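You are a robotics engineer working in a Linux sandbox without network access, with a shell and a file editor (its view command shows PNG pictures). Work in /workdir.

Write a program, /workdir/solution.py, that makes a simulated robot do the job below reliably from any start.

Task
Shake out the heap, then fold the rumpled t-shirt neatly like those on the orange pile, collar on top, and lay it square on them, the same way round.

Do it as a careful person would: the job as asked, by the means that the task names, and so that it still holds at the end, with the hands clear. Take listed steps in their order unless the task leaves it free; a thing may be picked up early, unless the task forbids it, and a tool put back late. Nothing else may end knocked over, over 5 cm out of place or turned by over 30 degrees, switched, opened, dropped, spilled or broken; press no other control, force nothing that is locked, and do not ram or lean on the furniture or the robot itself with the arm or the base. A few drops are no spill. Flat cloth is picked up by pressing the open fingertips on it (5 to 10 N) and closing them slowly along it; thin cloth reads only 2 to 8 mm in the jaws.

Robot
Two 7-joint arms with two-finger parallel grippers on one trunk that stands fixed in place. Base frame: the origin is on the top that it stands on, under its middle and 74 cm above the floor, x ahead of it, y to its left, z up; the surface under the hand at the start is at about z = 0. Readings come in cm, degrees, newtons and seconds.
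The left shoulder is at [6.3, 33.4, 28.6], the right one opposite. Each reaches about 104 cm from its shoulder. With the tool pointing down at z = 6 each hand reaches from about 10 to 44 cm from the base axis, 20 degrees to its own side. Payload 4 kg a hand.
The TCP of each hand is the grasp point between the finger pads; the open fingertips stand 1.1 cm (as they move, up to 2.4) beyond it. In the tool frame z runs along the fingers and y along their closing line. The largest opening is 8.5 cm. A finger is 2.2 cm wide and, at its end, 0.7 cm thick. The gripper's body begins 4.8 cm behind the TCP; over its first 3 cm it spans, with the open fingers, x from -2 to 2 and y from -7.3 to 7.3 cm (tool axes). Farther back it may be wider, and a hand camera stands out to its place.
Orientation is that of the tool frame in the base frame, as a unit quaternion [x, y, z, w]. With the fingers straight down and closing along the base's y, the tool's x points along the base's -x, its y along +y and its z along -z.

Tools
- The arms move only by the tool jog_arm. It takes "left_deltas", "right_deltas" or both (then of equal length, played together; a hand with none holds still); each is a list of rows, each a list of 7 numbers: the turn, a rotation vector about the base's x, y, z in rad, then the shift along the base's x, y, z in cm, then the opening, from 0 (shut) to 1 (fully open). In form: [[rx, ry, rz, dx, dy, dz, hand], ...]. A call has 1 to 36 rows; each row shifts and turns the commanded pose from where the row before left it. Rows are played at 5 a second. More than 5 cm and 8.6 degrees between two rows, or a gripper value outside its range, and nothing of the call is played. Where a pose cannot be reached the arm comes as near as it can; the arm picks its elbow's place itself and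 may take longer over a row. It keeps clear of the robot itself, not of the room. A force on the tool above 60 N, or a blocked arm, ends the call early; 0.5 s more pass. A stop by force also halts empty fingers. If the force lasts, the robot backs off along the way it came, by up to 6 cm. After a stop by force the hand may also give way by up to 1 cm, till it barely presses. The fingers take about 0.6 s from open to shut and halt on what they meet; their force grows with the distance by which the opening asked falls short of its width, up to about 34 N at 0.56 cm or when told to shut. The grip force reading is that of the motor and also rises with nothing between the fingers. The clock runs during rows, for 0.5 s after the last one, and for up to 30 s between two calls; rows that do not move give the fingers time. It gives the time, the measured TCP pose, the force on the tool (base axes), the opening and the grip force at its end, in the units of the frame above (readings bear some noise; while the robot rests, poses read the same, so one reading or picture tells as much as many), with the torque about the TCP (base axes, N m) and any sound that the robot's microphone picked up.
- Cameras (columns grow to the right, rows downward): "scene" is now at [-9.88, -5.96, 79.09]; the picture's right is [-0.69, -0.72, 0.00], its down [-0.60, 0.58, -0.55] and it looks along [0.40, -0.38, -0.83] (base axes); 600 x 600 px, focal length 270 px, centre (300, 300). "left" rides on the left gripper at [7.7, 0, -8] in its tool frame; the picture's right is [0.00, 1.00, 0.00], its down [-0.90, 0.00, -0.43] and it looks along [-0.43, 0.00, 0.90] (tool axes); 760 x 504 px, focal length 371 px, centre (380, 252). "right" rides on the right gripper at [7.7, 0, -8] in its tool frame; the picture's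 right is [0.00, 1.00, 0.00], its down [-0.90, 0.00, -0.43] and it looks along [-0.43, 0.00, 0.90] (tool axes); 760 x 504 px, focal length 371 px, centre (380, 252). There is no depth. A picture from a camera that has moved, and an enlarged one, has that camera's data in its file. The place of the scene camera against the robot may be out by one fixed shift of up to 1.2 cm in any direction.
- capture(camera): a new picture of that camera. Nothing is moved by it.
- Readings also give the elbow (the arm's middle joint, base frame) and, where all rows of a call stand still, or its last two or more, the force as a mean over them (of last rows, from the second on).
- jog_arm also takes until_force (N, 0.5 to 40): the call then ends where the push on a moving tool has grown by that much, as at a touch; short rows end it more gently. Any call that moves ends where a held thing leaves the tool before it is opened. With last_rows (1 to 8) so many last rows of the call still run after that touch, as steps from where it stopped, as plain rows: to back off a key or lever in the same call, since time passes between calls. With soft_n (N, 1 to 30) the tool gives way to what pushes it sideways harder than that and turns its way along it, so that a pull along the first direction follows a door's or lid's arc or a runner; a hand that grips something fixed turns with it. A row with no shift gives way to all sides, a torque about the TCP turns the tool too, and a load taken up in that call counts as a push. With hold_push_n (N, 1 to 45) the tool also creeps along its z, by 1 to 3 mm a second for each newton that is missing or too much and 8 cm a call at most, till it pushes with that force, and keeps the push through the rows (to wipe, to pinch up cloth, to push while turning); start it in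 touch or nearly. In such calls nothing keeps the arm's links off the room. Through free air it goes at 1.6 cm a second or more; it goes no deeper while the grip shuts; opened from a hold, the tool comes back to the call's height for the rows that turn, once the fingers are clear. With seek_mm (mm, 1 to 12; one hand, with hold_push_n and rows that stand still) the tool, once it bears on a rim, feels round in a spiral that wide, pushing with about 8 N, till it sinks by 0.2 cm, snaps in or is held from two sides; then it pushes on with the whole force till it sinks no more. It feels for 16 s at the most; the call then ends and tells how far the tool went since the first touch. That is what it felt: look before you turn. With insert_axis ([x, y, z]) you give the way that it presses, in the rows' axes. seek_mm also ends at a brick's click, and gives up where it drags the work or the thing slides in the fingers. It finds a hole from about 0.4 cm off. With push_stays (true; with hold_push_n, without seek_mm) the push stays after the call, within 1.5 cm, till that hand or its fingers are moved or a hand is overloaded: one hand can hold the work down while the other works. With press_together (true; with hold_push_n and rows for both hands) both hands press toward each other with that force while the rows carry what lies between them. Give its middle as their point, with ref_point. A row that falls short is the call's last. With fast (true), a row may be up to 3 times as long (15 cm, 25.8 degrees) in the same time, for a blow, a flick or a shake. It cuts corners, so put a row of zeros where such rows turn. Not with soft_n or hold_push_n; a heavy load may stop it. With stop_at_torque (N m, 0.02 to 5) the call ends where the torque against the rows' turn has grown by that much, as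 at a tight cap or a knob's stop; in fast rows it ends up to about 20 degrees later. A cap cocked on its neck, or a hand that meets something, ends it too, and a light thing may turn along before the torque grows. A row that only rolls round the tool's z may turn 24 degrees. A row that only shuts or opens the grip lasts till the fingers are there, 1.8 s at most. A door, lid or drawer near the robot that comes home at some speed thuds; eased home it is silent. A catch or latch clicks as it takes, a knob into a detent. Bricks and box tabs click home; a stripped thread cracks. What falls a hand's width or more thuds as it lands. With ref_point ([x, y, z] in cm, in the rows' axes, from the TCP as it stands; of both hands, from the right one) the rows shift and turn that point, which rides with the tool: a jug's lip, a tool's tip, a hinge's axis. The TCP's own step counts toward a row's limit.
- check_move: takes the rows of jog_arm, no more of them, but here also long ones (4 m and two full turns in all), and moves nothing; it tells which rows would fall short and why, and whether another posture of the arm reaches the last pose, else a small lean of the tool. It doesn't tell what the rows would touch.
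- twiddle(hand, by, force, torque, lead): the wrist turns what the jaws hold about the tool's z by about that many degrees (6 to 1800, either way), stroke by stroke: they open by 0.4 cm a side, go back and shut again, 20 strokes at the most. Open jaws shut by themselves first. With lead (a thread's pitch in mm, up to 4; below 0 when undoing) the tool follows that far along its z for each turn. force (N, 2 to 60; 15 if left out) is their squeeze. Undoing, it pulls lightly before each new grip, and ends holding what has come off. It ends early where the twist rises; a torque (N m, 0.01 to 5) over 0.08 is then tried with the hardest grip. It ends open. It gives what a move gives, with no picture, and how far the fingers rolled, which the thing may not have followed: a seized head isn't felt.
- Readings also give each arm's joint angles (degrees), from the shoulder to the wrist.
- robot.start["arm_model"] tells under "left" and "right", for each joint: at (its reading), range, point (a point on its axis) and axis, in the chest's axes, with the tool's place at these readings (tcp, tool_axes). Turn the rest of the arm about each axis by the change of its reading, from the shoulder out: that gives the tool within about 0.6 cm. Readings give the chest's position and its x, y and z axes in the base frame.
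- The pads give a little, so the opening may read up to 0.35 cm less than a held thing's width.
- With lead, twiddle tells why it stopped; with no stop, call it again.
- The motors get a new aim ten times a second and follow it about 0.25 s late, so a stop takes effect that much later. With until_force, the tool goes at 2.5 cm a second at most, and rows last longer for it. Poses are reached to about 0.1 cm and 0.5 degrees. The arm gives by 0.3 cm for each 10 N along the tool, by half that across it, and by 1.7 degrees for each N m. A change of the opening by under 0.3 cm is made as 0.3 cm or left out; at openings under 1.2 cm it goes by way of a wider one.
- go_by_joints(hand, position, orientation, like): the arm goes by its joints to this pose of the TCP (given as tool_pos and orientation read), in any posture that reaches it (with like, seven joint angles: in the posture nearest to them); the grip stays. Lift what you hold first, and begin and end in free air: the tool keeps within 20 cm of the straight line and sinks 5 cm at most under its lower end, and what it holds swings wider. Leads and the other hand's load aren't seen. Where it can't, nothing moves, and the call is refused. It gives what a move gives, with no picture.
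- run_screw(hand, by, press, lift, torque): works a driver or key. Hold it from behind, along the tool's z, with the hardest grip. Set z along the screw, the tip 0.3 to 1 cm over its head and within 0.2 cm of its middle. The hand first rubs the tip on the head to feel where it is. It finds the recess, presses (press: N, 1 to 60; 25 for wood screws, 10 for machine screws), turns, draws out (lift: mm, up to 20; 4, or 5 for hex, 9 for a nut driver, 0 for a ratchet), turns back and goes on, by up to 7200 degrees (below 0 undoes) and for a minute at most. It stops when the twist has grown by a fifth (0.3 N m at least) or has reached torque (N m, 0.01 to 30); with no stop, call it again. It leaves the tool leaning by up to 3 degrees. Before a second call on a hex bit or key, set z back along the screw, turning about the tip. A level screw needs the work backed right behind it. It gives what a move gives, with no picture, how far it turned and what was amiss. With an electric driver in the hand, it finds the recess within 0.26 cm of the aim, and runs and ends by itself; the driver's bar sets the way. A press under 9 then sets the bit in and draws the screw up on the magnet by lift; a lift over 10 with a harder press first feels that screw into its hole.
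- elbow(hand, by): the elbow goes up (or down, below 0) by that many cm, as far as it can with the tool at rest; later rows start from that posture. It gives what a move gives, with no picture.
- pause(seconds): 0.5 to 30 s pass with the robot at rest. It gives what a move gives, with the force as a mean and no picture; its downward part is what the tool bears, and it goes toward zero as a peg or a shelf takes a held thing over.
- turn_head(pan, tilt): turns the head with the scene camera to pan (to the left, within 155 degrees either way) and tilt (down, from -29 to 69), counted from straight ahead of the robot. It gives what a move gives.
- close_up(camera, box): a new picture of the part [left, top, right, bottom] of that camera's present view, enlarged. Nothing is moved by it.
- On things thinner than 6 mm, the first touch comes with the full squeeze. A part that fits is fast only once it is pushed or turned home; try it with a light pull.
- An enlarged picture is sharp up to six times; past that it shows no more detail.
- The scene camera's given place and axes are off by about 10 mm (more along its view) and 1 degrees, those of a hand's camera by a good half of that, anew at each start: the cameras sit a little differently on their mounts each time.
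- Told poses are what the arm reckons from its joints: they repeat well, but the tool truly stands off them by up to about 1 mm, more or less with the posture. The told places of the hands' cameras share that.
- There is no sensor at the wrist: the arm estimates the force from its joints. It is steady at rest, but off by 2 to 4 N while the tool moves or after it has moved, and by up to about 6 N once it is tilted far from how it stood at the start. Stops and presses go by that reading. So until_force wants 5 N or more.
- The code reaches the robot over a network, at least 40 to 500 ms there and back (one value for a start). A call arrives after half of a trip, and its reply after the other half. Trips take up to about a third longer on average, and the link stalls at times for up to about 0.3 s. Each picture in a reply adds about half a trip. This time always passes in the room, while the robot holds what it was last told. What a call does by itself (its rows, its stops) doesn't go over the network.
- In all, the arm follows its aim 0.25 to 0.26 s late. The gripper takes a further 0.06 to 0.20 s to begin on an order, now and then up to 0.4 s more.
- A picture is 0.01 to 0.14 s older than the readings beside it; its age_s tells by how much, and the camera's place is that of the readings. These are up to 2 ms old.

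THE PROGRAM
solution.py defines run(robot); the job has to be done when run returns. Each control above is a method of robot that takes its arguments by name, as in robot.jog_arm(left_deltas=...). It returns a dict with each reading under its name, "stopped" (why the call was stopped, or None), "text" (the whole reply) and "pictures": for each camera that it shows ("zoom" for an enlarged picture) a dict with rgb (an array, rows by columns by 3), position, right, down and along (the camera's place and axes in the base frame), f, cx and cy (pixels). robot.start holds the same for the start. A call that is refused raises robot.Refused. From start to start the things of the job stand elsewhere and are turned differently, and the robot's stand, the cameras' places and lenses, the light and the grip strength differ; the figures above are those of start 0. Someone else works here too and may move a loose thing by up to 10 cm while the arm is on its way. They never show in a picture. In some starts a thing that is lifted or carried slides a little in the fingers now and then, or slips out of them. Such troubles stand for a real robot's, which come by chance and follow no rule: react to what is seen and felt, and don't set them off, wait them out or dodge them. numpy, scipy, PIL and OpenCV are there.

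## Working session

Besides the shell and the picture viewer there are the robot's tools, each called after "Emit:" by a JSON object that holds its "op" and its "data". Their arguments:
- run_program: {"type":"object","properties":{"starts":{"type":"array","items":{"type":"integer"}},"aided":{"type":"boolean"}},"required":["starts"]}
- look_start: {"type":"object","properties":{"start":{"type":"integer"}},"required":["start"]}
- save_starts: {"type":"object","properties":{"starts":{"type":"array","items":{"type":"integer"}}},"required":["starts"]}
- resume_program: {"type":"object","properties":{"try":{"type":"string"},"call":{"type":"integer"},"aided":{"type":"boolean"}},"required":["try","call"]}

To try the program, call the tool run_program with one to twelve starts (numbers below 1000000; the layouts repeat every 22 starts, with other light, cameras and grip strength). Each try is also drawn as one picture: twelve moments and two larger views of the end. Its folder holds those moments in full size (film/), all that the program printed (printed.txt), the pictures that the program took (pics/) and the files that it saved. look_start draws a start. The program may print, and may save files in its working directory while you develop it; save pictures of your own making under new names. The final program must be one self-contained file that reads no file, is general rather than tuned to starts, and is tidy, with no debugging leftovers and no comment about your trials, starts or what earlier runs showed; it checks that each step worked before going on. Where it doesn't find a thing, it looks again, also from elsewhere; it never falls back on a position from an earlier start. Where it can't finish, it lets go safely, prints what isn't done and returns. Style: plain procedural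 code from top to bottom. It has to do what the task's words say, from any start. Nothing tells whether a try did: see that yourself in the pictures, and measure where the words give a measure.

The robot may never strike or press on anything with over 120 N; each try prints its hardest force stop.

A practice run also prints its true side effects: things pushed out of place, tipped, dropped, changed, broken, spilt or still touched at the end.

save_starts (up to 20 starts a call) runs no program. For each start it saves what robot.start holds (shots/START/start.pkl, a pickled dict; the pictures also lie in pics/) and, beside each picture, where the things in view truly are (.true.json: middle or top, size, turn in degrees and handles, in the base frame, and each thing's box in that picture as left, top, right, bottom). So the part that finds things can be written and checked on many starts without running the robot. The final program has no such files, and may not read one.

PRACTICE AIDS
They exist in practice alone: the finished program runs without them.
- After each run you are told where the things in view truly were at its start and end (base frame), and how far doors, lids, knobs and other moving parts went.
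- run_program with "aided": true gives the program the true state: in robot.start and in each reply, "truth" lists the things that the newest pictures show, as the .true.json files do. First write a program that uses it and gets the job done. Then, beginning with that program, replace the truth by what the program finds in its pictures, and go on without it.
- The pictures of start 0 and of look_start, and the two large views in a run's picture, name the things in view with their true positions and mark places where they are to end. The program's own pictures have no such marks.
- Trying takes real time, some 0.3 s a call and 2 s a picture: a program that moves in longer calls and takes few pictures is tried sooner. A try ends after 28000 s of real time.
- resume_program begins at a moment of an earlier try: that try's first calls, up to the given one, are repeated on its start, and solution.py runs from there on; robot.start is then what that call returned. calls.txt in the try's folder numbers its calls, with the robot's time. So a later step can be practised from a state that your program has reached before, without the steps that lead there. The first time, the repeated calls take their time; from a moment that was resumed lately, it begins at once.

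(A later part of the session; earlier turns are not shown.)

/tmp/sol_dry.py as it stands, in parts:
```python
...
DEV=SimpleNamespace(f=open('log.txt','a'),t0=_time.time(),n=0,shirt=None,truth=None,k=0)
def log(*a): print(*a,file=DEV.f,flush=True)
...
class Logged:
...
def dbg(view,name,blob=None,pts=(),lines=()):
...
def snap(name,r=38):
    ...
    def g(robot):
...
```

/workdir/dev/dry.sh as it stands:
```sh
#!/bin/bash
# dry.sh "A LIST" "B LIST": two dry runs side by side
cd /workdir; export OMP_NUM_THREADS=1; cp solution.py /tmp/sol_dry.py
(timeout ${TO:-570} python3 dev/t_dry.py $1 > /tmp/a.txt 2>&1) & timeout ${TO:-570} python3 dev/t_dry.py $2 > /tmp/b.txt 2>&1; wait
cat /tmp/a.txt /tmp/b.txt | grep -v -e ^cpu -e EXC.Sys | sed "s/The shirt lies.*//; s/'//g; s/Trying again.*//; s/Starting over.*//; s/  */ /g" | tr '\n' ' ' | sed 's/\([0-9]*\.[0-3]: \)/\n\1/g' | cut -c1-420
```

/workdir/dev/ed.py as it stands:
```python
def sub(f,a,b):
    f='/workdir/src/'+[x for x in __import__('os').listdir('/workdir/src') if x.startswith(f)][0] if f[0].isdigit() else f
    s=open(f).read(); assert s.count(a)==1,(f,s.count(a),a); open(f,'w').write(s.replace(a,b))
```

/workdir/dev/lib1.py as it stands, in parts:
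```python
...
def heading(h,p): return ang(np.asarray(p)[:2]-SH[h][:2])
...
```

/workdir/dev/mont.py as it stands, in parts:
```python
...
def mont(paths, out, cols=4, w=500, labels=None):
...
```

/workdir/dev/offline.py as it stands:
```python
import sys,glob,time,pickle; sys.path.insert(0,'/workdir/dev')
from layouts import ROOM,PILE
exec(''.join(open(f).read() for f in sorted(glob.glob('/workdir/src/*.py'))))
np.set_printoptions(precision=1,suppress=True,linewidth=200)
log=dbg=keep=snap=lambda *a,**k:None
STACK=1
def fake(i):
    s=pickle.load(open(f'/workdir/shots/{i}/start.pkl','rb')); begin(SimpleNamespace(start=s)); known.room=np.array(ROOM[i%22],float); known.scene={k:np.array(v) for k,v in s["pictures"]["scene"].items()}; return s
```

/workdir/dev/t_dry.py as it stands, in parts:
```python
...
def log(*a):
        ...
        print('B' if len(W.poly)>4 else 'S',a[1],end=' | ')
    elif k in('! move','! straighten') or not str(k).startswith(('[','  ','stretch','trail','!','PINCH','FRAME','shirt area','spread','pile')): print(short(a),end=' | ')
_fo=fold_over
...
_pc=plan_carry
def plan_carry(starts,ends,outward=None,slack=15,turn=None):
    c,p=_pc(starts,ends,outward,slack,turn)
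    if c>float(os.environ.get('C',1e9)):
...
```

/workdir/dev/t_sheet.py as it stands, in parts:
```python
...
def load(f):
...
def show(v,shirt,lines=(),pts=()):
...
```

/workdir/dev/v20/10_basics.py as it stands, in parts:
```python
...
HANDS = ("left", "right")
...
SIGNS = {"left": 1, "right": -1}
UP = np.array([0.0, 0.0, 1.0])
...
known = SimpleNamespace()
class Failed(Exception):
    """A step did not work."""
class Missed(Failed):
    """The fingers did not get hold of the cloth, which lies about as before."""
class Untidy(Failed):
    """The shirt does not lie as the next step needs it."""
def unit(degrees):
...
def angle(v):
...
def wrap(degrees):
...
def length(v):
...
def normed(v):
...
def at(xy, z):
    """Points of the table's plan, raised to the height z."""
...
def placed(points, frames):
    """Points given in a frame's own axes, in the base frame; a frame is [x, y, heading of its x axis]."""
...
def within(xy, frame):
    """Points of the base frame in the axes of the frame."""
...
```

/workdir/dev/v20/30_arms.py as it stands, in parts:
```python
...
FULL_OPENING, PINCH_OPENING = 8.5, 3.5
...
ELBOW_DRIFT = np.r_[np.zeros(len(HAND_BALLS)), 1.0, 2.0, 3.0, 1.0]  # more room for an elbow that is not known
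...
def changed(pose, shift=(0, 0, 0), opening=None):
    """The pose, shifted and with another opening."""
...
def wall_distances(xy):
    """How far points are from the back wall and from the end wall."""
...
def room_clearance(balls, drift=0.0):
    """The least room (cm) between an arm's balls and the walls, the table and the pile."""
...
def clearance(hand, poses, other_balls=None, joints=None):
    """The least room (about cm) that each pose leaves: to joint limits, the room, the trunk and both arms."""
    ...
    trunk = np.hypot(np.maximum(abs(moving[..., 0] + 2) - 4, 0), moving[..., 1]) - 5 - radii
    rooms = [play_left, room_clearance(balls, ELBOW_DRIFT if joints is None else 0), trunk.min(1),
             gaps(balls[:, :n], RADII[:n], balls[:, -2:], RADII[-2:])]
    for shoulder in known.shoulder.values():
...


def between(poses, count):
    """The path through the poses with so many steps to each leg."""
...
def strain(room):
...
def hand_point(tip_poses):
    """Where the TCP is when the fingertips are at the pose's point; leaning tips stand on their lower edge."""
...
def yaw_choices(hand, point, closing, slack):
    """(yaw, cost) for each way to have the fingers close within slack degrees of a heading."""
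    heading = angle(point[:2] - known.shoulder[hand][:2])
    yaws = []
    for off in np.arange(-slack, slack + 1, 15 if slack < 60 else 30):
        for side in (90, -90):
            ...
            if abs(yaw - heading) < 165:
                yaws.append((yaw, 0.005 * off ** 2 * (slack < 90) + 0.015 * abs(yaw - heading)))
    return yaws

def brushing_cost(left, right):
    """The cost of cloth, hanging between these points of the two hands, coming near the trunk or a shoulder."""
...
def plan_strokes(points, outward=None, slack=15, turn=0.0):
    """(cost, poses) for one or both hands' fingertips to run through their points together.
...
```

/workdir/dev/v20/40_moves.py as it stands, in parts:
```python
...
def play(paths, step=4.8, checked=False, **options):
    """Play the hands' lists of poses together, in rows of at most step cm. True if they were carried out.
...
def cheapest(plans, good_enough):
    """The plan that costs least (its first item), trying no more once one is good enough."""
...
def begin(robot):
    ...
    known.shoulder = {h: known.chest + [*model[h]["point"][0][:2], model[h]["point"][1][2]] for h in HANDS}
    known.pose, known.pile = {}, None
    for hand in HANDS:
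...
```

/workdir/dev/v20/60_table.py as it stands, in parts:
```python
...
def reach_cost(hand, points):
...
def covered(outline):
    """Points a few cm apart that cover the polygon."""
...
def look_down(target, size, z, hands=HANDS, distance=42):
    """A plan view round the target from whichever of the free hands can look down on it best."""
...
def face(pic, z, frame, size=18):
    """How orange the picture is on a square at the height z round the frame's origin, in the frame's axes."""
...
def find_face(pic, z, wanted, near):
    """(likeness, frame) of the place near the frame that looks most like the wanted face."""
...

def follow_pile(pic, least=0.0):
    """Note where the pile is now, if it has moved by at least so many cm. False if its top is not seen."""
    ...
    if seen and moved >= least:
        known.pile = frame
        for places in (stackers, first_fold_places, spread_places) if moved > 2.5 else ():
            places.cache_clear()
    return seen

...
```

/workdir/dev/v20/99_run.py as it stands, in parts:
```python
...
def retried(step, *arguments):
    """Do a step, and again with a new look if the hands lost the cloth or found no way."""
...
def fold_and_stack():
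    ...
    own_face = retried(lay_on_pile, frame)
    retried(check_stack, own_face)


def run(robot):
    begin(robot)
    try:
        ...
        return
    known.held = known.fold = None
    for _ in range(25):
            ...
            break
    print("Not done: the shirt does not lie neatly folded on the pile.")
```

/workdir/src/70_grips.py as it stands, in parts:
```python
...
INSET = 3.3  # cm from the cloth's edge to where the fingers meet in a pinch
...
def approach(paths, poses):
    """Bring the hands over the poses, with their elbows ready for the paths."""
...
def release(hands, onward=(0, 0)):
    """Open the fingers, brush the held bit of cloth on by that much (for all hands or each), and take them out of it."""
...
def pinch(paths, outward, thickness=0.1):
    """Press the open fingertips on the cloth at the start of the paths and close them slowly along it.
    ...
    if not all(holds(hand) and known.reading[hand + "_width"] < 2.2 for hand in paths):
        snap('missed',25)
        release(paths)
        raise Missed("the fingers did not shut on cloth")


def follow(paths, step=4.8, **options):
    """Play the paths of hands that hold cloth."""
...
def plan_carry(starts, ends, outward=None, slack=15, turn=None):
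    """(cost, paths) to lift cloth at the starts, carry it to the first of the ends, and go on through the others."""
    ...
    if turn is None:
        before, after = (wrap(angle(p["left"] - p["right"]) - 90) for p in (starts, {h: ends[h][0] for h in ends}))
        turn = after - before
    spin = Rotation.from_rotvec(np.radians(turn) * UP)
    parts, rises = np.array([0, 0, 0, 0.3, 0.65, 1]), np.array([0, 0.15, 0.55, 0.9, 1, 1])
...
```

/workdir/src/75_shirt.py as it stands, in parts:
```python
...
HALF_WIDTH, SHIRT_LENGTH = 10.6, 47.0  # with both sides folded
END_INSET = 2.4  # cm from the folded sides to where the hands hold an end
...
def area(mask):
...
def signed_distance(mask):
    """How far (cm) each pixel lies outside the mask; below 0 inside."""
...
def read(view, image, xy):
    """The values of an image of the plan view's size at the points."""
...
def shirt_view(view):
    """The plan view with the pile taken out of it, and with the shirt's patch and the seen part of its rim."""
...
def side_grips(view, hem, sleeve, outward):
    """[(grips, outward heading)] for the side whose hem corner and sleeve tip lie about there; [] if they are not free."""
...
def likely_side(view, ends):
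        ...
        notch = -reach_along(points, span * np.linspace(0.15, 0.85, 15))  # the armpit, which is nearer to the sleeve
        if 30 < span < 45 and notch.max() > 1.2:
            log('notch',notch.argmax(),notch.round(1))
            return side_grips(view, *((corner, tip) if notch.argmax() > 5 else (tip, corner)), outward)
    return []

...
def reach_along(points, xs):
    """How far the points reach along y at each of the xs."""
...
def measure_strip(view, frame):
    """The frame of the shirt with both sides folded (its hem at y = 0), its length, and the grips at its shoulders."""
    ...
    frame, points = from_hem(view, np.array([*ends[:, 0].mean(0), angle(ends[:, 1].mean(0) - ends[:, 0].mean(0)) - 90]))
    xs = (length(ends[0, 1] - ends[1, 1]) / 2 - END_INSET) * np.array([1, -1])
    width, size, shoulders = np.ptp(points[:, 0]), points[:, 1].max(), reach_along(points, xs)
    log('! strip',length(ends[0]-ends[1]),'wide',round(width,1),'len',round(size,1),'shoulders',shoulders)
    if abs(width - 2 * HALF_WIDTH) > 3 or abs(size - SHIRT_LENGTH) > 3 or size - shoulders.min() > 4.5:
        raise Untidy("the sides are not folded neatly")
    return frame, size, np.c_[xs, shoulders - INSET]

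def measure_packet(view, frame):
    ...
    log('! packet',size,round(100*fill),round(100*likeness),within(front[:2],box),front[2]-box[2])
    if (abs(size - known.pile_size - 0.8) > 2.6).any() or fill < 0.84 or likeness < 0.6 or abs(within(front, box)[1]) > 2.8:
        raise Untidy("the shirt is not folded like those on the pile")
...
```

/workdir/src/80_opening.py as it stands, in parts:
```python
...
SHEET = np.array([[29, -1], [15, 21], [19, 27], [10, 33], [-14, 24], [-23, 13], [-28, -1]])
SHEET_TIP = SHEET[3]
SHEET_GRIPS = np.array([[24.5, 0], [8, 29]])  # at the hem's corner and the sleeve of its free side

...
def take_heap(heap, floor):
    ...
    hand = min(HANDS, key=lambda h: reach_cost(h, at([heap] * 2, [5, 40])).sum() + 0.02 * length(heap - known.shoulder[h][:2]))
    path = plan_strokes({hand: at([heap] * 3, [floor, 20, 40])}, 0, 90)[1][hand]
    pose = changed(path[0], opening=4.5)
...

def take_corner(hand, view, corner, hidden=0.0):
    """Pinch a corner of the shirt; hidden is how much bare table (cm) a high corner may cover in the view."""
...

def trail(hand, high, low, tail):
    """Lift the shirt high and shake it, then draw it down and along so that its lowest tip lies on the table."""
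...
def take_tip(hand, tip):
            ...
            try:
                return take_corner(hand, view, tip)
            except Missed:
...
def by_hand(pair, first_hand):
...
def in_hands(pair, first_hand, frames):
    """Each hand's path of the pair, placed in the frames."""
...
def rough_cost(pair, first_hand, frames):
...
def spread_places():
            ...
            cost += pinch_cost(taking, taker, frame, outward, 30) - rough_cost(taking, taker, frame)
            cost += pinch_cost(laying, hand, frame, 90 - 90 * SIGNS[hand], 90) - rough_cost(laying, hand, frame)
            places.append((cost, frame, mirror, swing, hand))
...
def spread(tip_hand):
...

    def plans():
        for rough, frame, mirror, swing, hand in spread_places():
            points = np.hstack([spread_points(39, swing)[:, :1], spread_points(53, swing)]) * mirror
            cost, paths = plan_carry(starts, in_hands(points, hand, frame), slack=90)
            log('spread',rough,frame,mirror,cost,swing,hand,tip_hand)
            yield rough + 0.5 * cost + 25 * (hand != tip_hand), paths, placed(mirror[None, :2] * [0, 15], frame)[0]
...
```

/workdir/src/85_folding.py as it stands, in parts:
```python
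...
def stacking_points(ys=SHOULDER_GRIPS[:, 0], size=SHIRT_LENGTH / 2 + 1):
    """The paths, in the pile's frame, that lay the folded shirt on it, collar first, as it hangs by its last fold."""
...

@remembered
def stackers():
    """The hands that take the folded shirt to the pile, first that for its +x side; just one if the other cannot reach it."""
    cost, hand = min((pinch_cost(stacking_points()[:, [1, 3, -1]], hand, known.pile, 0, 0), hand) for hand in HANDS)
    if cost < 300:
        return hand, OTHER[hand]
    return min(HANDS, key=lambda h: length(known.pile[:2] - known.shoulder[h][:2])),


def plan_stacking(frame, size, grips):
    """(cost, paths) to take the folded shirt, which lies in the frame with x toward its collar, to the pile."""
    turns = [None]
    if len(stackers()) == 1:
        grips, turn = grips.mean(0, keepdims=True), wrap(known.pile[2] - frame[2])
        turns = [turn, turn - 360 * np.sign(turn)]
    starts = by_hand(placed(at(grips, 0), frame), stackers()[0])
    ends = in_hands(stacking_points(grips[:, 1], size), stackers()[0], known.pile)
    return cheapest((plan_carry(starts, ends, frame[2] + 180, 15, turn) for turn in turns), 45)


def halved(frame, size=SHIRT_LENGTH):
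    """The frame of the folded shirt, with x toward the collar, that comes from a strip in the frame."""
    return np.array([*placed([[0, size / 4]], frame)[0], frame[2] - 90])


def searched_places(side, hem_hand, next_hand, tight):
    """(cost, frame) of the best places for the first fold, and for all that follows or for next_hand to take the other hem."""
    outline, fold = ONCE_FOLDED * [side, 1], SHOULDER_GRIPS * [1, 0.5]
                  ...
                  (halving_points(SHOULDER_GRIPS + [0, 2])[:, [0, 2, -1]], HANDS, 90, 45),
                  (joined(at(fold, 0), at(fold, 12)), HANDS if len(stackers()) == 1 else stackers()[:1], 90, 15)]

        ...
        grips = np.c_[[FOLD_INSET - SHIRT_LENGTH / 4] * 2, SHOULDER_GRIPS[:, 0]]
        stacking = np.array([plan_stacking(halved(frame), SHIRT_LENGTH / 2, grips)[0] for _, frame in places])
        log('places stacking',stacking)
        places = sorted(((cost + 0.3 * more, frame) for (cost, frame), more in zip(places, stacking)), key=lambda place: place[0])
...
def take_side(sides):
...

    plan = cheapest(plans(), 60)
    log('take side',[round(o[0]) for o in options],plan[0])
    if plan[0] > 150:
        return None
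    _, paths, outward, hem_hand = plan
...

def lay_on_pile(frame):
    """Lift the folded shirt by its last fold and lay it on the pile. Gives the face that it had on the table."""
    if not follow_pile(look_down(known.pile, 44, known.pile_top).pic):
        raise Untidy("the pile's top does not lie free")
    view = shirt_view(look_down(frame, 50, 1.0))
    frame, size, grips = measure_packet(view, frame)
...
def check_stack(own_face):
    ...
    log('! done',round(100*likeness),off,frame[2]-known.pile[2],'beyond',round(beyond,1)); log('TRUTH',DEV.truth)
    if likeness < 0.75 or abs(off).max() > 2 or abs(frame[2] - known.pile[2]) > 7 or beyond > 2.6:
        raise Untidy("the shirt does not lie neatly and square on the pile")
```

```bash
cd /workdir; cat > /tmp/ed2.py <<'EOF'
exec(open('/workdir/dev/ed.py').read())
sub('75','''        if 30 < span < 45 and notch.max() > 1.2:
            log('notch',notch.argmax(),notch.round(1))
            return side_grips(view, *((corner, tip) if notch.argmax() > 5 else (tip, corner)), outward)
''','''        if 30 < span < 45 and notch.max() > 1.2 and notch.min() > -4:
            held_by_sleeve = notch.argmax() < 6 and notch.max() > 3
            return side_grips(view, *((tip, corner) if held_by_sleeve else (corner, tip)), outward)
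''')
# C corners
s=open('/workdir/src/80_opening.py').read()
a=s.index('def take_corner('); b=s.index('def trail(')
s=s[:a]+'''def plan_corner(hand, view, corner, hidden=0.0):
    """(cost, paths, outward heading) to pinch a corner; hidden is how much bare table (cm) a high corner may cover."""
    points = view.xy[view.shirt]
    outward = angle(corner - points[length(points - corner) < 5].mean(0))
    return *plan_strokes({hand: at([corner - (INSET + hidden) * unit(outward)] * 3, [0, 15, 30])}, outward, 30), outward


def take_far_corner(view, best_hand):
    """Pinch a thin corner that stands out, far from where the shirt was last held; best_hand does if it can. Gives the hand."""
    middle, rim = view.xy[view.shirt].mean(0), view.rim
    corners = rim[np.unique(np.argmax(rim @ unit(np.arange(0, 360, 15)).T, 0))]
    grips = at(corners - INSET * normed(corners - middle), 0)
    bluntness = np.array([area(view.shirt & (length(view.xy - corner) < 8)) for corner in corners])
    costs = 0.2 * bluntness - length(corners[:, None] - known.held).min(1) + np.random.default_rng().normal(0, 1, len(corners))
    costs = np.array([costs + 0.5 * reach_cost(h, grips) + 8 * (h != best_hand) for h in HANDS])
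    sight = normed(middle - view.pic["position"][:2])
    hidden = 3.5 * np.maximum(normed(corners - middle) @ sight, 0) * (area(view.shirt) < 850)

    def plans():
        for h, k in zip(*np.unravel_index(np.argsort(costs, None)[:8], costs.shape)):
            cost, paths, outward = plan_corner(HANDS[h], view, corners[k], hidden[k])
            yield costs[h, k] - costs.min() + 0.5 * max(cost - 30, 0), paths, outward, HANDS[h], corners[k]

    for tries_left in (2, 1, 0):
        _, paths, outward, hand, corner = cheapest(plans(), 10)
        dbg(view,'apex',view.shirt,[corner,*known.held]); log('apex',round(_),hand,corner)
        pinch(paths, outward)
        if known.reading[hand + "_width"] < THIN or not tries_left:
            return hand
        release([hand])
        costs += 25 * (length(corners - corner) < 10)


'''+s[b:]
s=s.replace("return take_corner(hand, view, tip)","return pinch(*plan_corner(hand, view, tip)[1:])")
s=s.replace("SHEET_TIP = SHEET[3]","SHEET_TIP = SHEET[3]\nTHIN = 0.56  # cm; a pinch that reads more has caught several layers")
open('/workdir/src/80_opening.py','w').write(s)
# D take_side
sub('85','''    def plans():
        for rough, starts, outward, hand in sorted(options, key=lambda option: option[0] + extra[option[3]]):
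            if rough < 130:
                cost, paths = plan_carry(starts, showing_points(hand, starts[hand][:2]), outward, 30)
''','''    def plans(slack):
        for rough, starts, outward, hand in sorted(options, key=lambda option: option[0] + extra[option[3]]):
            if rough < 300:
                cost, paths = plan_carry(starts, showing_points(hand, starts[hand][:2]), outward, slack)
''')
sub('85','''    plan = cheapest(plans(), 60)
    log('take side',[round(o[0]) for o in options],plan[0])
    if plan[0] > 150:
''','''    plan = cheapest(plans(30), 60)
    if plan[0] > 150:
        plan = cheapest(plans(90), 100); log('! slack 90',plan[0]) if options else None
    log('take side',[round(o[0]) for o in options],plan[0])
    if plan[0] > 150:
''')
sub('30','''    for off in np.arange(-slack, slack + 1, 15 if slack < 60 else 30):''','''    for off in np.arange(-90, 90, 30) if slack is None else np.arange(-slack, slack + 1, 15):''')
sub('30','''0.005 * off ** 2 * (slack < 90) +''','''0.005 * off ** 2 * (slack is not None) +''')
sub('30','''    """(yaw, cost) for each way to have the fingers close within slack degrees of a heading."""''','''    """(yaw, cost) for each way to have the fingers close within slack degrees of a heading; with None, any way."""''')
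sub('80','''[floor, 20, 40])}, 0, 90)''','''[floor, 20, 40])}, 0, None)''')
sub('80','''90 - 90 * SIGNS[hand], 90)''','''90 - 90 * SIGNS[hand], None)''')
# E strip grips
sub('75','''    xs = (length(ends[0, 1] - ends[1, 1]) / 2 - END_INSET) * np.array([1, -1])
''','''    xs = (length(ends[0, 1] - ends[1, 1]) / 2 - END_INSET) * np.array([1, -1])
    inner = within(view.xy[signed_distance(view.shirt) < -END_INSET - 0.8 * min(known.misses, 2)], frame)
''')
sub('75','''    return frame, size, np.c_[xs, shoulders - INSET]''','''    return frame, size, inner[np.argmax(inner @ [[1, -1], [1, 1]], 0)] - [0, INSET - END_INSET]''')
sub('70','''        snap('missed',25)
        release(paths)
        raise Missed("the fingers did not shut on cloth")
''','''        snap('missed',25)
        known.misses += 1
        release(paths)
        raise Missed("the fingers did not shut on cloth")
    known.misses = 0
''')
sub('40','known.pose, known.pile = {}, None','known.pose, known.pile, known.misses = {}, None, 0')
# G drift
sub('30','''    rooms = [play_left, room_clearance(balls, ELBOW_DRIFT if joints is None else 0), trunk.min(1),
''','''    upright = np.maximum(1 - length(balls[:, -4:-3, :2] - known.shoulder[hand][:2]) / 12, 0)  # then the elbow drifts most
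    rooms = [play_left, room_clearance(balls, ELBOW_DRIFT * (1 + 1.3 * upright) * (joints is None)), trunk.min(1),
''')
# H
sub('85','beyond > 2.6','beyond > 2.2')
sub('75','[1]) > 2.8','[1]) > 2.2')
EOF
python3 /tmp/ed2.py; cat > dev/t_e.py <<'EOF'
exec(open('/workdir/dev/t_sheet.py').read().split("if __name__")[0])
import re
ims=[];labs=[]; known.misses=0
for d in sorted(glob.glob('/workdir/runs/0[12][079]_start*')):
    if not glob.glob(d+'/view_*strip.pkl'): continue
    n=0
    L=open(d+'/log.txt').read().split('\n')
    for i,l in enumerate(L):
        m=re.match(r'\[(\d+) ',l); n=int(m[1]) if m else n
        if l.startswith('FRAME strip'):
            fr=np.array(l.split('[')[1][:-1].split(),float)
            v,shirt=load(f'{d}/view_{n:03d}_strip.pkl'); v=shirt_view(v)
            try: f,size,g=measure_strip(v,fr)
            except Untidy: continue
            pts=within(v.xy[v.shirt],f); nxt=[x for x in L[i:] if x.startswith('PINCH')][:1]
            xs=np.array([8.2,-8.2]); old=np.c_[xs,reach_along(pts,xs)-INSET]
            print(d[-10:],n,round(size,1),g.ravel(),old.ravel(),nxt)
            ims.append(show(v,None,[],[(p,(0,255,0)) for p in placed(g,f)]+[(p,(0,0,255)) for p in placed(old,f)])[60:-60,60:-60]); labs.append(d[-10:]+str(nxt)[8:-2])
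mont(ims,'/workdir/view/m.png',6,300,labs)
EOF
python3 dev/t_e.py
```

```text
17_start13 146 47.6 [ 7.7 40.5 -6.8 43.3] [ 8.2 41.2 -8.2 43.3] []
17_start16 183 48.8 [ 8.  43.2 -8.3 43.9] [ 8.2 43.6 -8.2 45. ] ['PINCH [0.28, 0.36]']
017_start2 156 47.7 [ 7.8 40.2 -7.1 43.4] [ 8.2 40.3 -8.2 43.8] ['PINCH [0.38, 0.32]']
017_start5 168 47.6 [ 7.7 42.6 -7.7 42.8] [ 8.2 43.  -8.2 43.2] ['PINCH [0.41, 0.41]']
017_start9 112 47.6 [ 7.9 42.1 -8.1 42.2] [ 8.2 42.4 -8.2 43.5] ['PINCH [0.28, 0.45]']
020_start0 83 47.9 [ 7.7 43.3 -8.1 41.4] [ 8.2 43.9 -8.2 42.4] ['PINCH [0.32, 0.4]']
020_start1 184 45.8 [ 7.6 41.6 -7.9 42.2] [ 8.2 41.6 -8.2 42.4] ['PINCH [0.32, 0.32]']
20_start10 82 45.5 [ 7.6 39.9 -7.7 40.6] [ 8.2 40.2 -8.2 41. ] ['PINCH [0.0, 0.21]']
20_start10 91 45.3 [ 7.5 39.5 -8.3 40.5] [ 8.2 39.6 -8.2 41.4] ['PINCH [0.0, 0.25]']
20_start10 98 44.6 [ 6.6 38.9 -8.6 40.3] [ 8.2 39.  -8.2 41.3] ['PINCH [0.0, 0.25]']
20_start10 245 48.6 [ 7.9 42.8 -8.5 43.8] [ 8.2 43.3 -8.2 44.8] ['PINCH [0.21, 0.29]']
20_start11 207 48.1 [ 6.5 43.7 -7.6 42. ] [ 8.2 44.8 -8.2 42.2] ['PINCH [0.16, 0.36]']
20_start17 192 46.4 [ 6.1 42.  -7.4 41.4] [ 8.2 41.7 -8.2 41.6] ['PINCH [0.07, 0.4]']
20_start17 199 45.9 [ 7.1 40.6 -7.7 41.7] [ 8.2 40.9 -8.2 41.8] ['PINCH [0.53, 0.33]']
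20_start19 134 47.3 [ 8.3 42.3 -8.3 39.5] [ 8.2 43.2 -8.2 41.2] ['PINCH [0.58, 0.29]']
20_start21 133 47.4 [ 5.9 43.4 -8.9 40.6] [ 8.2 43.9 -8.2 41.6] ['PINCH [0.51, 0.65]']
20_start21 141 46.7 [ 6.5 42.7 -8.5 40.5] [ 8.2 43.4 -8.2 41.3] ['PINCH [0.25, 0.32]']
020_start3 82 49.0 [ 8.1 44.2 -8.  42.7] [ 8.2 44.5 -8.2 43.4] ['PINCH [0.36, 0.36]']
020_start4 168 46.2 [ 6.6 40.4 -7.  42.3] [ 8.2 40.3 -8.2 42.6] ['PINCH [0.14, 0.27]']
```

```bash
cd /workdir; ls runs/020_start4/pics | head -30; ls runs/020_start4 | grep -v -e dbg -e view_ -e front_; cat dev/t_pm.py; python3 - <<'EOF'
import cv2,glob,numpy as np
ims=[]
for s in (4,11):
    fs=sorted(glob.glob(f'/workdir/runs/020_start{s}/pics/*_left.png'))[:4]+sorted(glob.glob(f'/workdir/runs/020_start{s}/pics/*_scene.png'))[:3]
    print(fs)
    ims.append(np.hstack([cv2.resize(cv2.imread(f),(int(400*cv2.imread(f).shape[1]/cv2.imread(f).shape[0]),400)) for f in (fs[3],fs[-2],fs[-1])]))
cv2.imwrite('/workdir/view/m.png',np.vstack(ims))
EOF
```

```text
000_left.json
000_left.png
000_right.json
000_right.png
000_scene.json
000_scene.png
002_left.json
002_left.png
003_right.json
003_right.png
006_scene.json
006_scene.png
010_left.json
010_left.png
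011_right.json
011_right.png
013_scene.json
013_scene.png
016_left.json
016_left.png
020_zoom.json
020_zoom.png
032_zoom.json
032_zoom.png
046_left.json
046_left.png
061_zoom.json
061_zoom.png
066_zoom.json
066_zoom.png
calls.pkl
calls.txt
film
film.png
log.txt
pics
printed.txt
solution.py
exec(open('/workdir/dev/offline.py').read())
fake(4); known.pile_size=np.array([23,21.]); known.pile_top=4.1
for hd in map(int,sys.argv[1:]):
    print('heading',hd,' x:',list(range(20,40,4)))
    for y in (62,57,52,47,42,37):
        row=[]
        for x in range(20,40,4):
            known.pile=np.array([x,y,hd],float)
            row.append(round(pinch_cost(stacking_points()[:, [1, 3, -1]], 'left', known.pile, 0, 0)))
        print('  y',y,row)
['/workdir/runs/020_start4/pics/000_left.png', '/workdir/runs/020_start4/pics/002_left.png', '/workdir/runs/020_start4/pics/010_left.png', '/workdir/runs/020_start4/pics/016_left.png', '/workdir/runs/020_start4/pics/000_scene.png', '/workdir/runs/020_start4/pics/006_scene.png', '/workdir/runs/020_start4/pics/013_scene.png']
['/workdir/runs/020_start11/pics/000_left.png', '/workdir/runs/020_start11/pics/002_left.png', '/workdir/runs/020_start11/pics/008_left.png', '/workdir/runs/020_start11/pics/014_left.png', '/workdir/runs/020_start11/pics/000_scene.png', '/workdir/runs/020_start11/pics/006_scene.png', '/workdir/runs/020_start11/pics/011_scene.png']
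```

View /workdir/view/m.png

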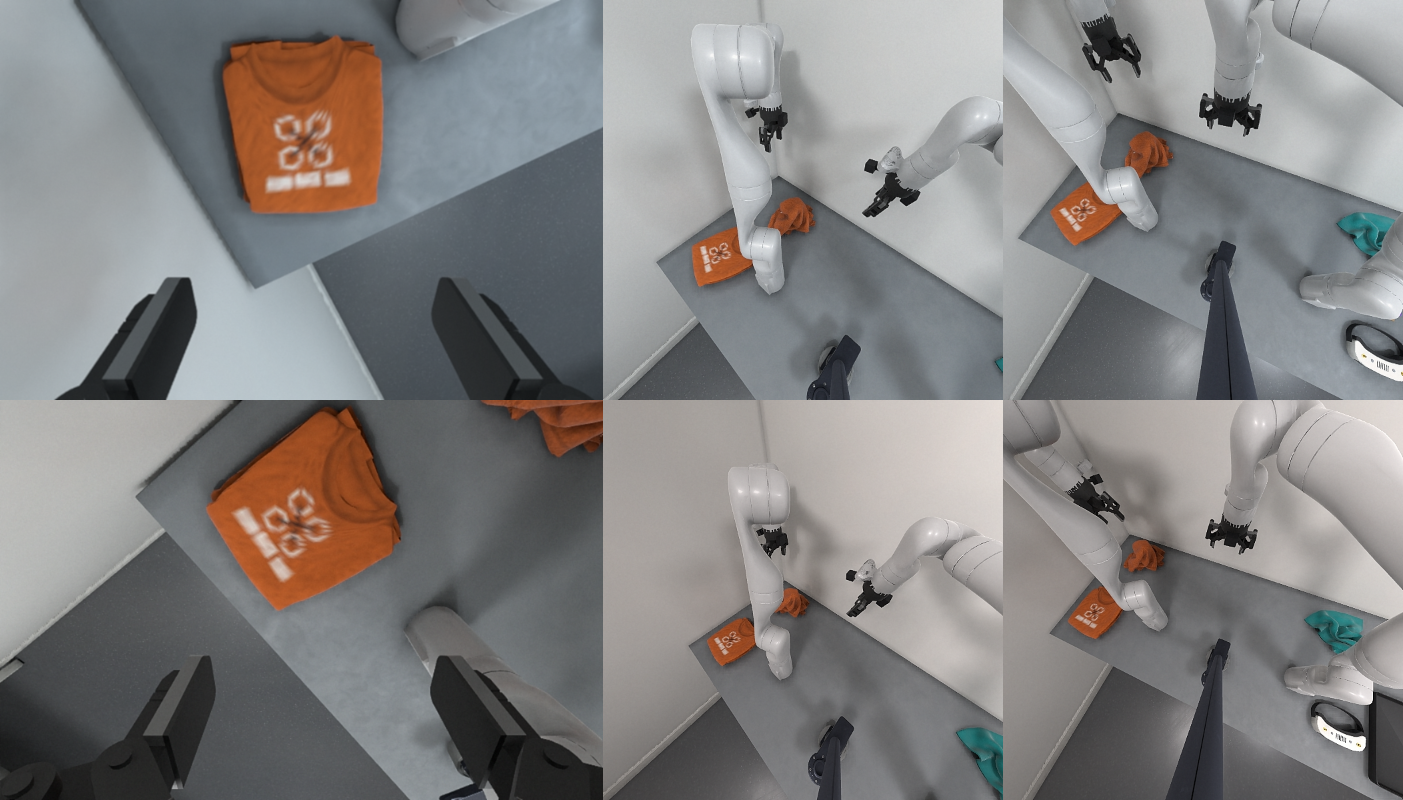

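```bash
cd /workdir; cat > /tmp/ed3.py <<'EOF'
exec(open('/workdir/dev/ed.py').read())
s=open('/workdir/src/85_folding.py').read()
a=s.index('@remembered\ndef stackers'); b=s.index('def halved(')
s=s[:a]+'''@remembered
def stacking_place():
    """The pile's frame for taking the shirt, and the hand for the shirt's +x side.

    That is where the pile lies, unless one of the hands cannot reach it there.
    """
    points, outline = stacking_points()[:, [1, 3, -1]], covered(known.pile_size / 2 * [[1, 1], [1, -1], [-1, -1], [-1, 1]])
    ways = known.pile[2] + np.add.outer(np.arange(0, 360, 90), [0, -10, 10, -20, 20]).ravel()
    nearer = known.pile + at(np.vstack([far * unit(ways) for far in (14, 22, 26)]), 0)
    moved = placed(outline, nearer)
    cramped = (3 * brushing_cost(placed(outline, known.pile), moved.copy()[..., None, :, :].swapaxes(-2, -3)[..., 0, :]) if False else
               3 * np.array([brushing_cost(placed(outline, known.pile), there) for there in moved])
               + 3 * np.maximum(14 - np.minimum(*wall_distances(moved)).min(1), 0) ** 2)
    best = np.argsort(cramped + np.min([rough_cost(points, hand, nearer) for hand in HANDS], 0))[:6]
    options = [(0, known.pile)] + [(300 + cramped[k], nearer[k]) for k in best]
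    plans = ((extra + pinch_cost(points, hand, frame, 0, 0), frame, hand) for extra, frame in options for hand in HANDS)
    return cheapest(plans, 60)[1:]


def plan_stacking(frame, size, grips):
    """(cost, paths) to take the folded shirt, which lies in the frame with x toward its collar, to the pile."""
    pile, hand = stacking_place()
    return plan_carry(by_hand(placed(at(grips, 0), frame), hand), in_hands(stacking_points(grips[:, 1], size), hand, pile),
                      frame[2] + 180, 15)


'''+s[b:]
s=s.replace('''    cramped = (3 * brushing_cost(placed(outline, known.pile), moved.copy()[..., None, :, :].swapaxes(-2, -3)[..., 0, :]) if False else
               3 * np.array([brushing_cost(placed(outline, known.pile), there) for there in moved])
               + 3 * np.maximum(14 - np.minimum(*wall_distances(moved)).min(1), 0) ** 2)
''','''    cramped = 3 * (brushing_cost(placed(outline, known.pile), moved)
                   + np.maximum(14 - np.minimum(*wall_distances(moved)).min(1), 0) ** 2)
''')
s=s.replace("HANDS if len(stackers()) == 1 else stackers()[:1], 90, 15)","stacking_place()[1:], 90, 15)")
open('/workdir/src/85_folding.py','w').write(s)
EOF
grep -n "stackers\|turn is None\|turn=None" src/*.py
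```

```text
src/60_table.py:234:        for places in (stackers, first_fold_places, spread_places) if moved > 2.5 else ():
src/70_grips.py:107:def plan_carry(starts, ends, outward=None, slack=15, turn=None):
src/70_grips.py:110:    if turn is None:
src/85_folding.py:74:def stackers():
src/85_folding.py:85:    if len(stackers()) == 1:
src/85_folding.py:88:    starts = by_hand(placed(at(grips, 0), frame), stackers()[0])
src/85_folding.py:89:    ends = in_hands(stacking_points(grips[:, 1], size), stackers()[0], known.pile)
src/85_folding.py:109:                  (joined(at(fold, 0), at(fold, 12)), HANDS if len(stackers()) == 1 else stackers()[:1], 90, 15)]
```

```bash
cd /workdir; cat >> /tmp/ed3.py <<'EOF'
sub('85','''    plans = ((extra + pinch_cost(points, hand, frame, 0, 0), frame, hand) for extra, frame in options for hand in HANDS)
    return cheapest(plans, 60)[1:]
''','''    plans = ((min((extra + pinch_cost(points, hand, frame, 0, 0), hand) for hand in HANDS), frame) for extra, frame in options)
    _, hand, frame = cheapest(((*plan, frame) for plan, frame in plans), 300)
    log('places stack',round(_),frame,hand)
    return frame, hand
''')
sub('70','''def plan_carry(starts, ends, outward=None, slack=15, turn=None):''','''def plan_carry(starts, ends, outward=None, slack=15):''')
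sub('70','''    if turn is None:
        before, after = (wrap(angle(p["left"] - p["right"]) - 90) for p in (starts, {h: ends[h][0] for h in ends}))
        turn = after - before
''','''    before, after = (wrap(angle(p["left"] - p["right"]) - 90) for p in (starts, {h: ends[h][0] for h in ends}))
    turn = after - before
''')
sub('60','''def follow_pile(pic, least=0.0):''','''def note_pile(frame):
    """Note the pile's new place, and forget the places that were planned round its old one."""
    if length((frame - known.pile) / [1, 1, 4]) > 2.5:
        for places in stacking_place, first_fold_places, spread_places:
            places.cache_clear()
    known.pile = frame


def follow_pile(pic, least=0.0):''')
sub('60','''        known.pile = frame
        for places in (stackers, first_fold_places, spread_places) if moved > 2.5 else ():
            places.cache_clear()
''','''        note_pile(frame)
''')
sub('85','''def lay_on_pile(frame):
    """Lift the folded shirt by its last fold and lay it on the pile. Gives the face that it had on the table."""
    if not follow_pile(look_down(known.pile, 44, known.pile_top).pic):
        raise Untidy("the pile's top does not lie free")
    view =''','''def push_pile(goal):
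    """Slide the pile toward the goal with both open fingertips, low against the side that faces away from it."""
    way = normed(goal - known.pile[:2])
    quarters = round(wrap(angle(way) - known.pile[2]) / 90)
    heading = known.pile[2] + 90 * quarters
    behind = (known.pile_size[quarters % 2] / 2 + 1.8) / (way @ unit(heading))
    ends, above = at([known.pile[:2] - (behind + 2.7) * way, goal - behind * way], 0.6), 5 * UP

    def plans():
        for hand, *leans in product(HANDS, range(10, 51, 10), range(10, 51, 10)):
            facing = angle(ends.mean(0) - known.shoulder[hand])
            poses = np.c_[ends, [facing + wrap(heading - facing)] * 2, np.outer(leans, unit(heading)), [FULL_OPENING] * 2]
            poses = np.vstack([poses[0], between(poses, 6)])
            poses[:, :3] = hand_point(poses)
            yield strain(clearance(hand, changed(poses, above / 2))).max() + 0.05 * abs(np.array(leans) - 30).sum(), hand, poses

    cost, hand, path = cheapest(plans(), 0)
    log('! push',round(cost),hand,known.pile,'->',goal,path[0],path[-1])
    approach({hand: changed(path, above)}, {hand: changed(path[0], above / 2)})
    play({hand: [changed(path[0], above), path[0]]}, 3.0)
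    note_pile(np.array([*goal, known.pile[2]]))
    try:
        play({hand: path[1:]}, 1.5)
    finally:
        known.pile[:2] += (known.pose[hand] - path[-1])[:2]
    log('   pushed',known.reading[hand+'_force'])
    back = changed(known.pose[hand], at(-2.5 * way, 1))
    play({hand: [back, changed(back, 9 * UP)]})


def slide_pile(goal, top_face, z, tolerance):
    """Push the pile to the goal, following it by the face that its top has at the height z."""
    for _ in range(3):
        if length(goal - known.pile[:2]) < tolerance:
            return
        push_pile(goal)
        likeness, frame = find_face(look_down(known.pile, 44, z).pic, z, top_face, known.pile)
        log('! slid',round(100*likeness),known.pile,frame); log('TRUTH',DEV.truth)
        if likeness > 0.7:
            note_pile(frame)


def pile_within_reach():
    """Look at the pile, and slide it nearer if one of the hands cannot reach it."""
    if not follow_pile(look_down(known.pile, 44, known.pile_top).pic):
        raise Untidy("the pile's top does not lie free")
    goal = stacking_place()[0][:2]
    if length(goal - known.pile[:2]) > 5:
        known.home = known.pile[:2].copy() if known.home is None else known.home
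        slide_pile(goal, known.pile_face, known.pile_top, 5)


def pile_home():
    """Slide the pile back to its own place, if it was taken from there."""
    if known.home is not None:
        view = look_down(known.pile, 44, known.pile_top + 1)
        slide_pile(known.home, face(view.pic, view.z, known.pile), view.z, 2.5)
        known.home = None


def lay_on_pile(frame):
    """Lift the folded shirt by its last fold and lay it on the pile. Gives the face that it had on the table."""
    pile_within_reach()
    view =''')
sub('99','''    retried(check_stack, own_face)
''','''    retried(check_stack, own_face)
    if known.home is not None:
        retried(pile_home)
        retried(check_stack, own_face)
''')
sub('99','known.held = known.fold = None','known.held = known.fold = known.home = None')
EOF
python3 /tmp/ed3.py; grep -n "stacking_place" src/*.py
```

```text
src/60_table.py:229:        for places in stacking_place, first_fold_places, spread_places:
src/85_folding.py:74:def stacking_place():
src/85_folding.py:95:    pile, hand = stacking_place()
src/85_folding.py:116:                  (joined(at(fold, 0), at(fold, 12)), stacking_place()[1:], 90, 15)]
src/85_folding.py:318:    goal = stacking_place()[0][:2]
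```

```bash
cd /workdir; cat > /tmp/ed4.py <<'EOF'
exec(open('/workdir/dev/ed.py').read())
s=open('/workdir/src/85_folding.py').read()
a=s.index('def slide_pile'); b=s.index('def lay_on_pile(')
s=s[:a]+'''def pile_within_reach():
    """Look at the pile, and slide it nearer if one of the hands cannot reach it."""
    for _ in range(4):
        if not follow_pile(look_down(known.pile, 44, known.pile_top).pic):
            raise Untidy("the pile's top does not lie free")
        goal = stacking_place()[0][:2]; log('TRUTH',DEV.truth)
        if length(goal - known.pile[:2]) < 4:
            return
        if known.home is None:
            known.home = known.pile[:2].copy()
        push_pile(goal)
    raise Failed("the pile is out of reach")


def pile_home():
    """Slide the pile back to its own place, following it by what lies on top of it now."""
    z = known.pile_top + 1
    top = face(look_down(known.pile, 44, z).pic, z, known.pile)
    for _ in range(3):
        if length(known.home - known.pile[:2]) < 2.5:
            known.home = None
            return
        push_pile(known.home)
        likeness, frame = find_face(look_down(known.pile, 44, z).pic, z, top, known.pile)
        log('! slid',round(100*likeness),known.pile,frame); log('TRUTH',DEV.truth)
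        if likeness > 0.7:
            note_pile(frame)
    raise Failed("the pile is not back in its place")


'''+s[b:]
open('/workdir/src/85_folding.py','w').write(s)
sub('85','(14, 22, 26)','(6, 14, 22, 26)')
sub('85','''def plan_stacking(frame, size, grips):
    """(cost, paths) to take the folded shirt, which lies in the frame with x toward its collar, to the pile."""
    pile, hand = stacking_place()
''','''def plan_stacking(frame, size, grips, pile):
    """(cost, paths) to take the folded shirt, which lies in the frame with x toward its collar, to the pile's frame."""
    hand = stacking_place()[1]
''')
sub('85','plan_stacking(halved(frame), SHIRT_LENGTH / 2, grips)','plan_stacking(halved(frame), SHIRT_LENGTH / 2, grips, stacking_place()[0])')
sub('85','plan_stacking(frame, size, grips)\n','plan_stacking(frame, size, grips, known.pile)\n')
sub('99','''            break
    print("Not done: the shirt does not lie neatly folded on the pile.")''','''            break
    print("Not done: the shirt does not lie neatly folded on the pile.")
    try:
        if known.home is not None:
            pile_home()
    except Failed as why:
        print(f"Also not done: {why}.")''')
EOF
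python3 /tmp/ed4.py
cat > dev/e10.py <<'EOF'
import sys as _sys
class OutOfTime(BaseException): pass
WALL,GATE=7200,5900
def dev_gate():
    if _time.time()-DEV.t0>GATE: raise OutOfTime()
def dev_again(): return False
_run=run
def run(robot):
    try: _run(Logged(robot))
    except OutOfTime: log('! out of wall time')
    except Exception: log(_tb.format_exc()); print(_tb.format_exc()[-300:])
EOF
python3 - <<'EOF'
exec(open('/workdir/dev/ed.py').read())
f='/workdir/dev/t_dry.py'
sub(f,"k in('! move','! straighten')","k in('! move','! straighten','! push','! slack 90')")
sub(f,"'PINCH','FRAME',","'PINCH','FRAME','TRUTH','apex',")
sub(f,"'places stacking',","'places stacking','places stack',")
EOF
bash dev/mk.sh dev/e10.py; rm -rf /tmp/cache; grep -n "width" dev/fakebot.py | head; V=1 TO=400 bash dev/dry.sh "4.0" "11.1" >/dev/null; cat /tmp/a.txt /tmp/b.txt | cut -c1-900
```

```text
built
17:                    r[h+'_tool_pos']=list(np.add(r[h+'_tool_pos'],row[3:6])); r[h+'_orientation']=list((Rotation.from_rotvec(row[:3])*Rotation.from_quat(r[h+'_orientation'])).as_quat()); r[h+'_width']=max(row[6]*8.5,0.25)
18:                P[h]=poses_of(r[h+'_tool_pos'],Rotation.from_quat(r[h+'_orientation']),r[h+'_width'])[0]
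4.0: places stack 368 [ 21.6  50.2 -22. ] left
    EXC TypeError: plan_carry() takes from 2 to 4 positional arguments but 5 were given [('searched_places', 1856), ('plan_stacking', 1814), ('plan_carry', 102)]
cpu 17.5 sim 23.6 resets 0
11.1: places stack 313 [23.4 54.1  0. ] left
    EXC TypeError: plan_carry() takes from 2 to 4 positional arguments but 5 were given [('searched_places', 1856), ('plan_stacking', 1814), ('plan_carry', 102)]
cpu 17.1 sim 20.0 resets 0
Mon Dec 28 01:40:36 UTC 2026
```

```bash
cd /workdir; sed -i 's/def plan_carry(starts,ends,outward=None,slack=15,turn=None)/def plan_carry(starts,ends,outward=None,slack=15)/; s/_pc(starts,ends,outward,slack,turn)/_pc(starts,ends,outward,slack)/' dev/t_dry.py;  V=1 TO=400 bash dev/dry.sh "4.0" "11.1" >/dev/null; cat /tmp/a.txt /tmp/b.txt | grep -v '^places -\?1' | cut -c1-900
```

```text
4.0: places stack 368 [ 21.6  50.2 -22. ] left
places stacking [148.2 140.4 131.4 141.1]
places stacking [135.8 124.9 132.7 129. ]
places stacking [ 52.8  33.4 354.  137.1]
places stacking [503.6 455.9 493.7 136.4]
places stacking [254.4 128.7 138.  722.6]
places stacking [337.  242.6 228.5  63.1]
places stacking [ 85.8  87.3  33.8 380.6]
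places stacking [ 91.6 102.4  33.7  32.4]
places spread [(60, [47.0, -7.0, 90.0], np.int64(1), 22, 'left'), (71, [17.0, 9.0, 70.0], np.int64(-1), 22, 'right'), (71, [43.0, 2.0, 100.0], np.int64(1), 22, 'left'), (74, [15.0, -11.0, 110.0], np.int64(-1), 22, 'left'), (96, [15.0, 33.0, 70.0], np.int64(-1), 22, 'right')]
spread 60+61 sw22 ll | LOW -8.2 left [44. 18. 11.] | SHORT 6.9 | take 19 |   option 399 102 [ 22.5  20.4 170. ] True 1 False
  option 408 81 [ 19.3  16.9 180. ] True 1 False
  option 420 819 [  5.1   4.7 270. ] False -1 False
  option 432 119 [ 21.3  22.9 180. ] True 1 False
Z1l 448 [ 19.  17. 180.] False | take 22 |   option 234 79 [ 19.3  16.9 180. ] True 1 True
  option 236 193 [ 23.8  25.1 170. ] True 1 True
  option 313 243 [ 17.8  18.9 180. ] False 1 True
  option 349 556 [ 26.5  20.4 170. ] True 1 True
Z1l 274 [ 19.  17. 180.] True | B 24 | LIM r 0.0 | S 38 | ! push 50 left [  0.1  54.8 -22. ] -> [21.6 50.2] [-15.9  58.2   1.8 -22.    9.3  -3.7   8.5] [  7.9  53.2   2.  -22.   27.8 -11.2   8.5] | places stack 13 [ 21.6  50.2 -22. ] left
! move 164 | DONE ! push 49 left [ 21.6  50.2 -22. ] -> [ 0.1 54.8] [ 37.6  46.8   1.8 158.   -9.3   3.7   8.5] [ 13.8  51.8   2.  158.  -27.8  11.2   8.5] | DONE The shirt lies folded on the pile.
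cpu 193.7 sim 227.0 resets 6
11.1: places stack 313 [23.4 54.1  0. ] left
places stacking [59.2 41.4 38.3 45.5]
places stacking [31.4 32.9 36.  32.3]
places stacking [287.2  35.  133.   47.2]
places stacking [288.5 261.7 425.6  46.9]
places stacking [ 82.1  35.3  44.5 477.6]
places stacking [137.8  68.4  62.4  64.7]
places stacking [ 89.   91.9  35.4 382. ]
places stacking [ 94.8 105.5  35.3  34. ]
places spread [(60, [47.0, -7.0, 90.0], np.int64(1), 22, 'left'), (71, [17.0, 9.0, 70.0], np.int64(-1), 22, 'right'), (71, [43.0, 2.0, 100.0], np.int64(1), 22, 'left'), (74, [15.0, -11.0, 110.0], np.int64(-1), 22, 'left'), (96, [15.0, 33.0, 70.0], np.int64(-1), 22, 'right')]
spread 71+87 sw22 rr | take 32 |   option 176 113 [ 22.4  19.9 174. ] True 1 True
  option 208 195 [ 23.8  25.1 170. ] True 1 True
  option 285 260 [ 17.8  18.9 180. ] False 1 True
  option 331 752 [ 17.1  26.2 180. ] False 1 True
Z1l 232 [ 22.  20. 174.] True | B 18 | S 31 | ! push 6 left [-1. 63.  0.] -> [23.4 54.1] [-17.   68.8   1.8   0.   10.    0.    8.5] [ 9.6 58.9  2.   0.  30.   0.   8.5] | places stack 13 [23.4 54.1  0. ] left
! move 34 | DONE ! push 133 left [23.4 54.1  0. ] -> [-1. 63.] [ 39.5  48.3   1.8 180.  -10.    0.    8.5] [ 12.8  58.2   2.  180.  -30.    0.    8.5] | Trying again: an arm would come too near something.
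FAILED an arm would come too near something ['pile_home', 'push_pile', 'play', 'safe_rows', 'safe_rows'] | ! push 133 left [23.4 54.1  0. ] -> [-1. 63.] [ 39.5  48.3   1.8 180.  -10.    0.    8.5] [ 12.8  58.2   2.  180.  -30.    0.    8.5] | Trying again: an arm would come too near something.
FAILED an arm would come too near something ['pile_home', 'push_pile', 'play', 'safe_rows', 'safe_rows'] | ! push 133 left [23.4 54.1  0. ] -> [-1. 63.] [ 39.5  48.3   1.8 180.  -10.    0.    8.5] [ 12.8  58.2   2.  180.  -30.    0.    8.5] | Starting over: an arm would come too near something.
FAILED an arm would come too near something ['fold_and_stack', 'retried', 'pile_home', 'push_pile', 'play', 'safe_rows', 'safe_rows']
    EXC SystemError: failed [('<module>', 114), ('run', 2166), ('log', 35)]
cpu 174.3 sim 194.5 resets 5
```

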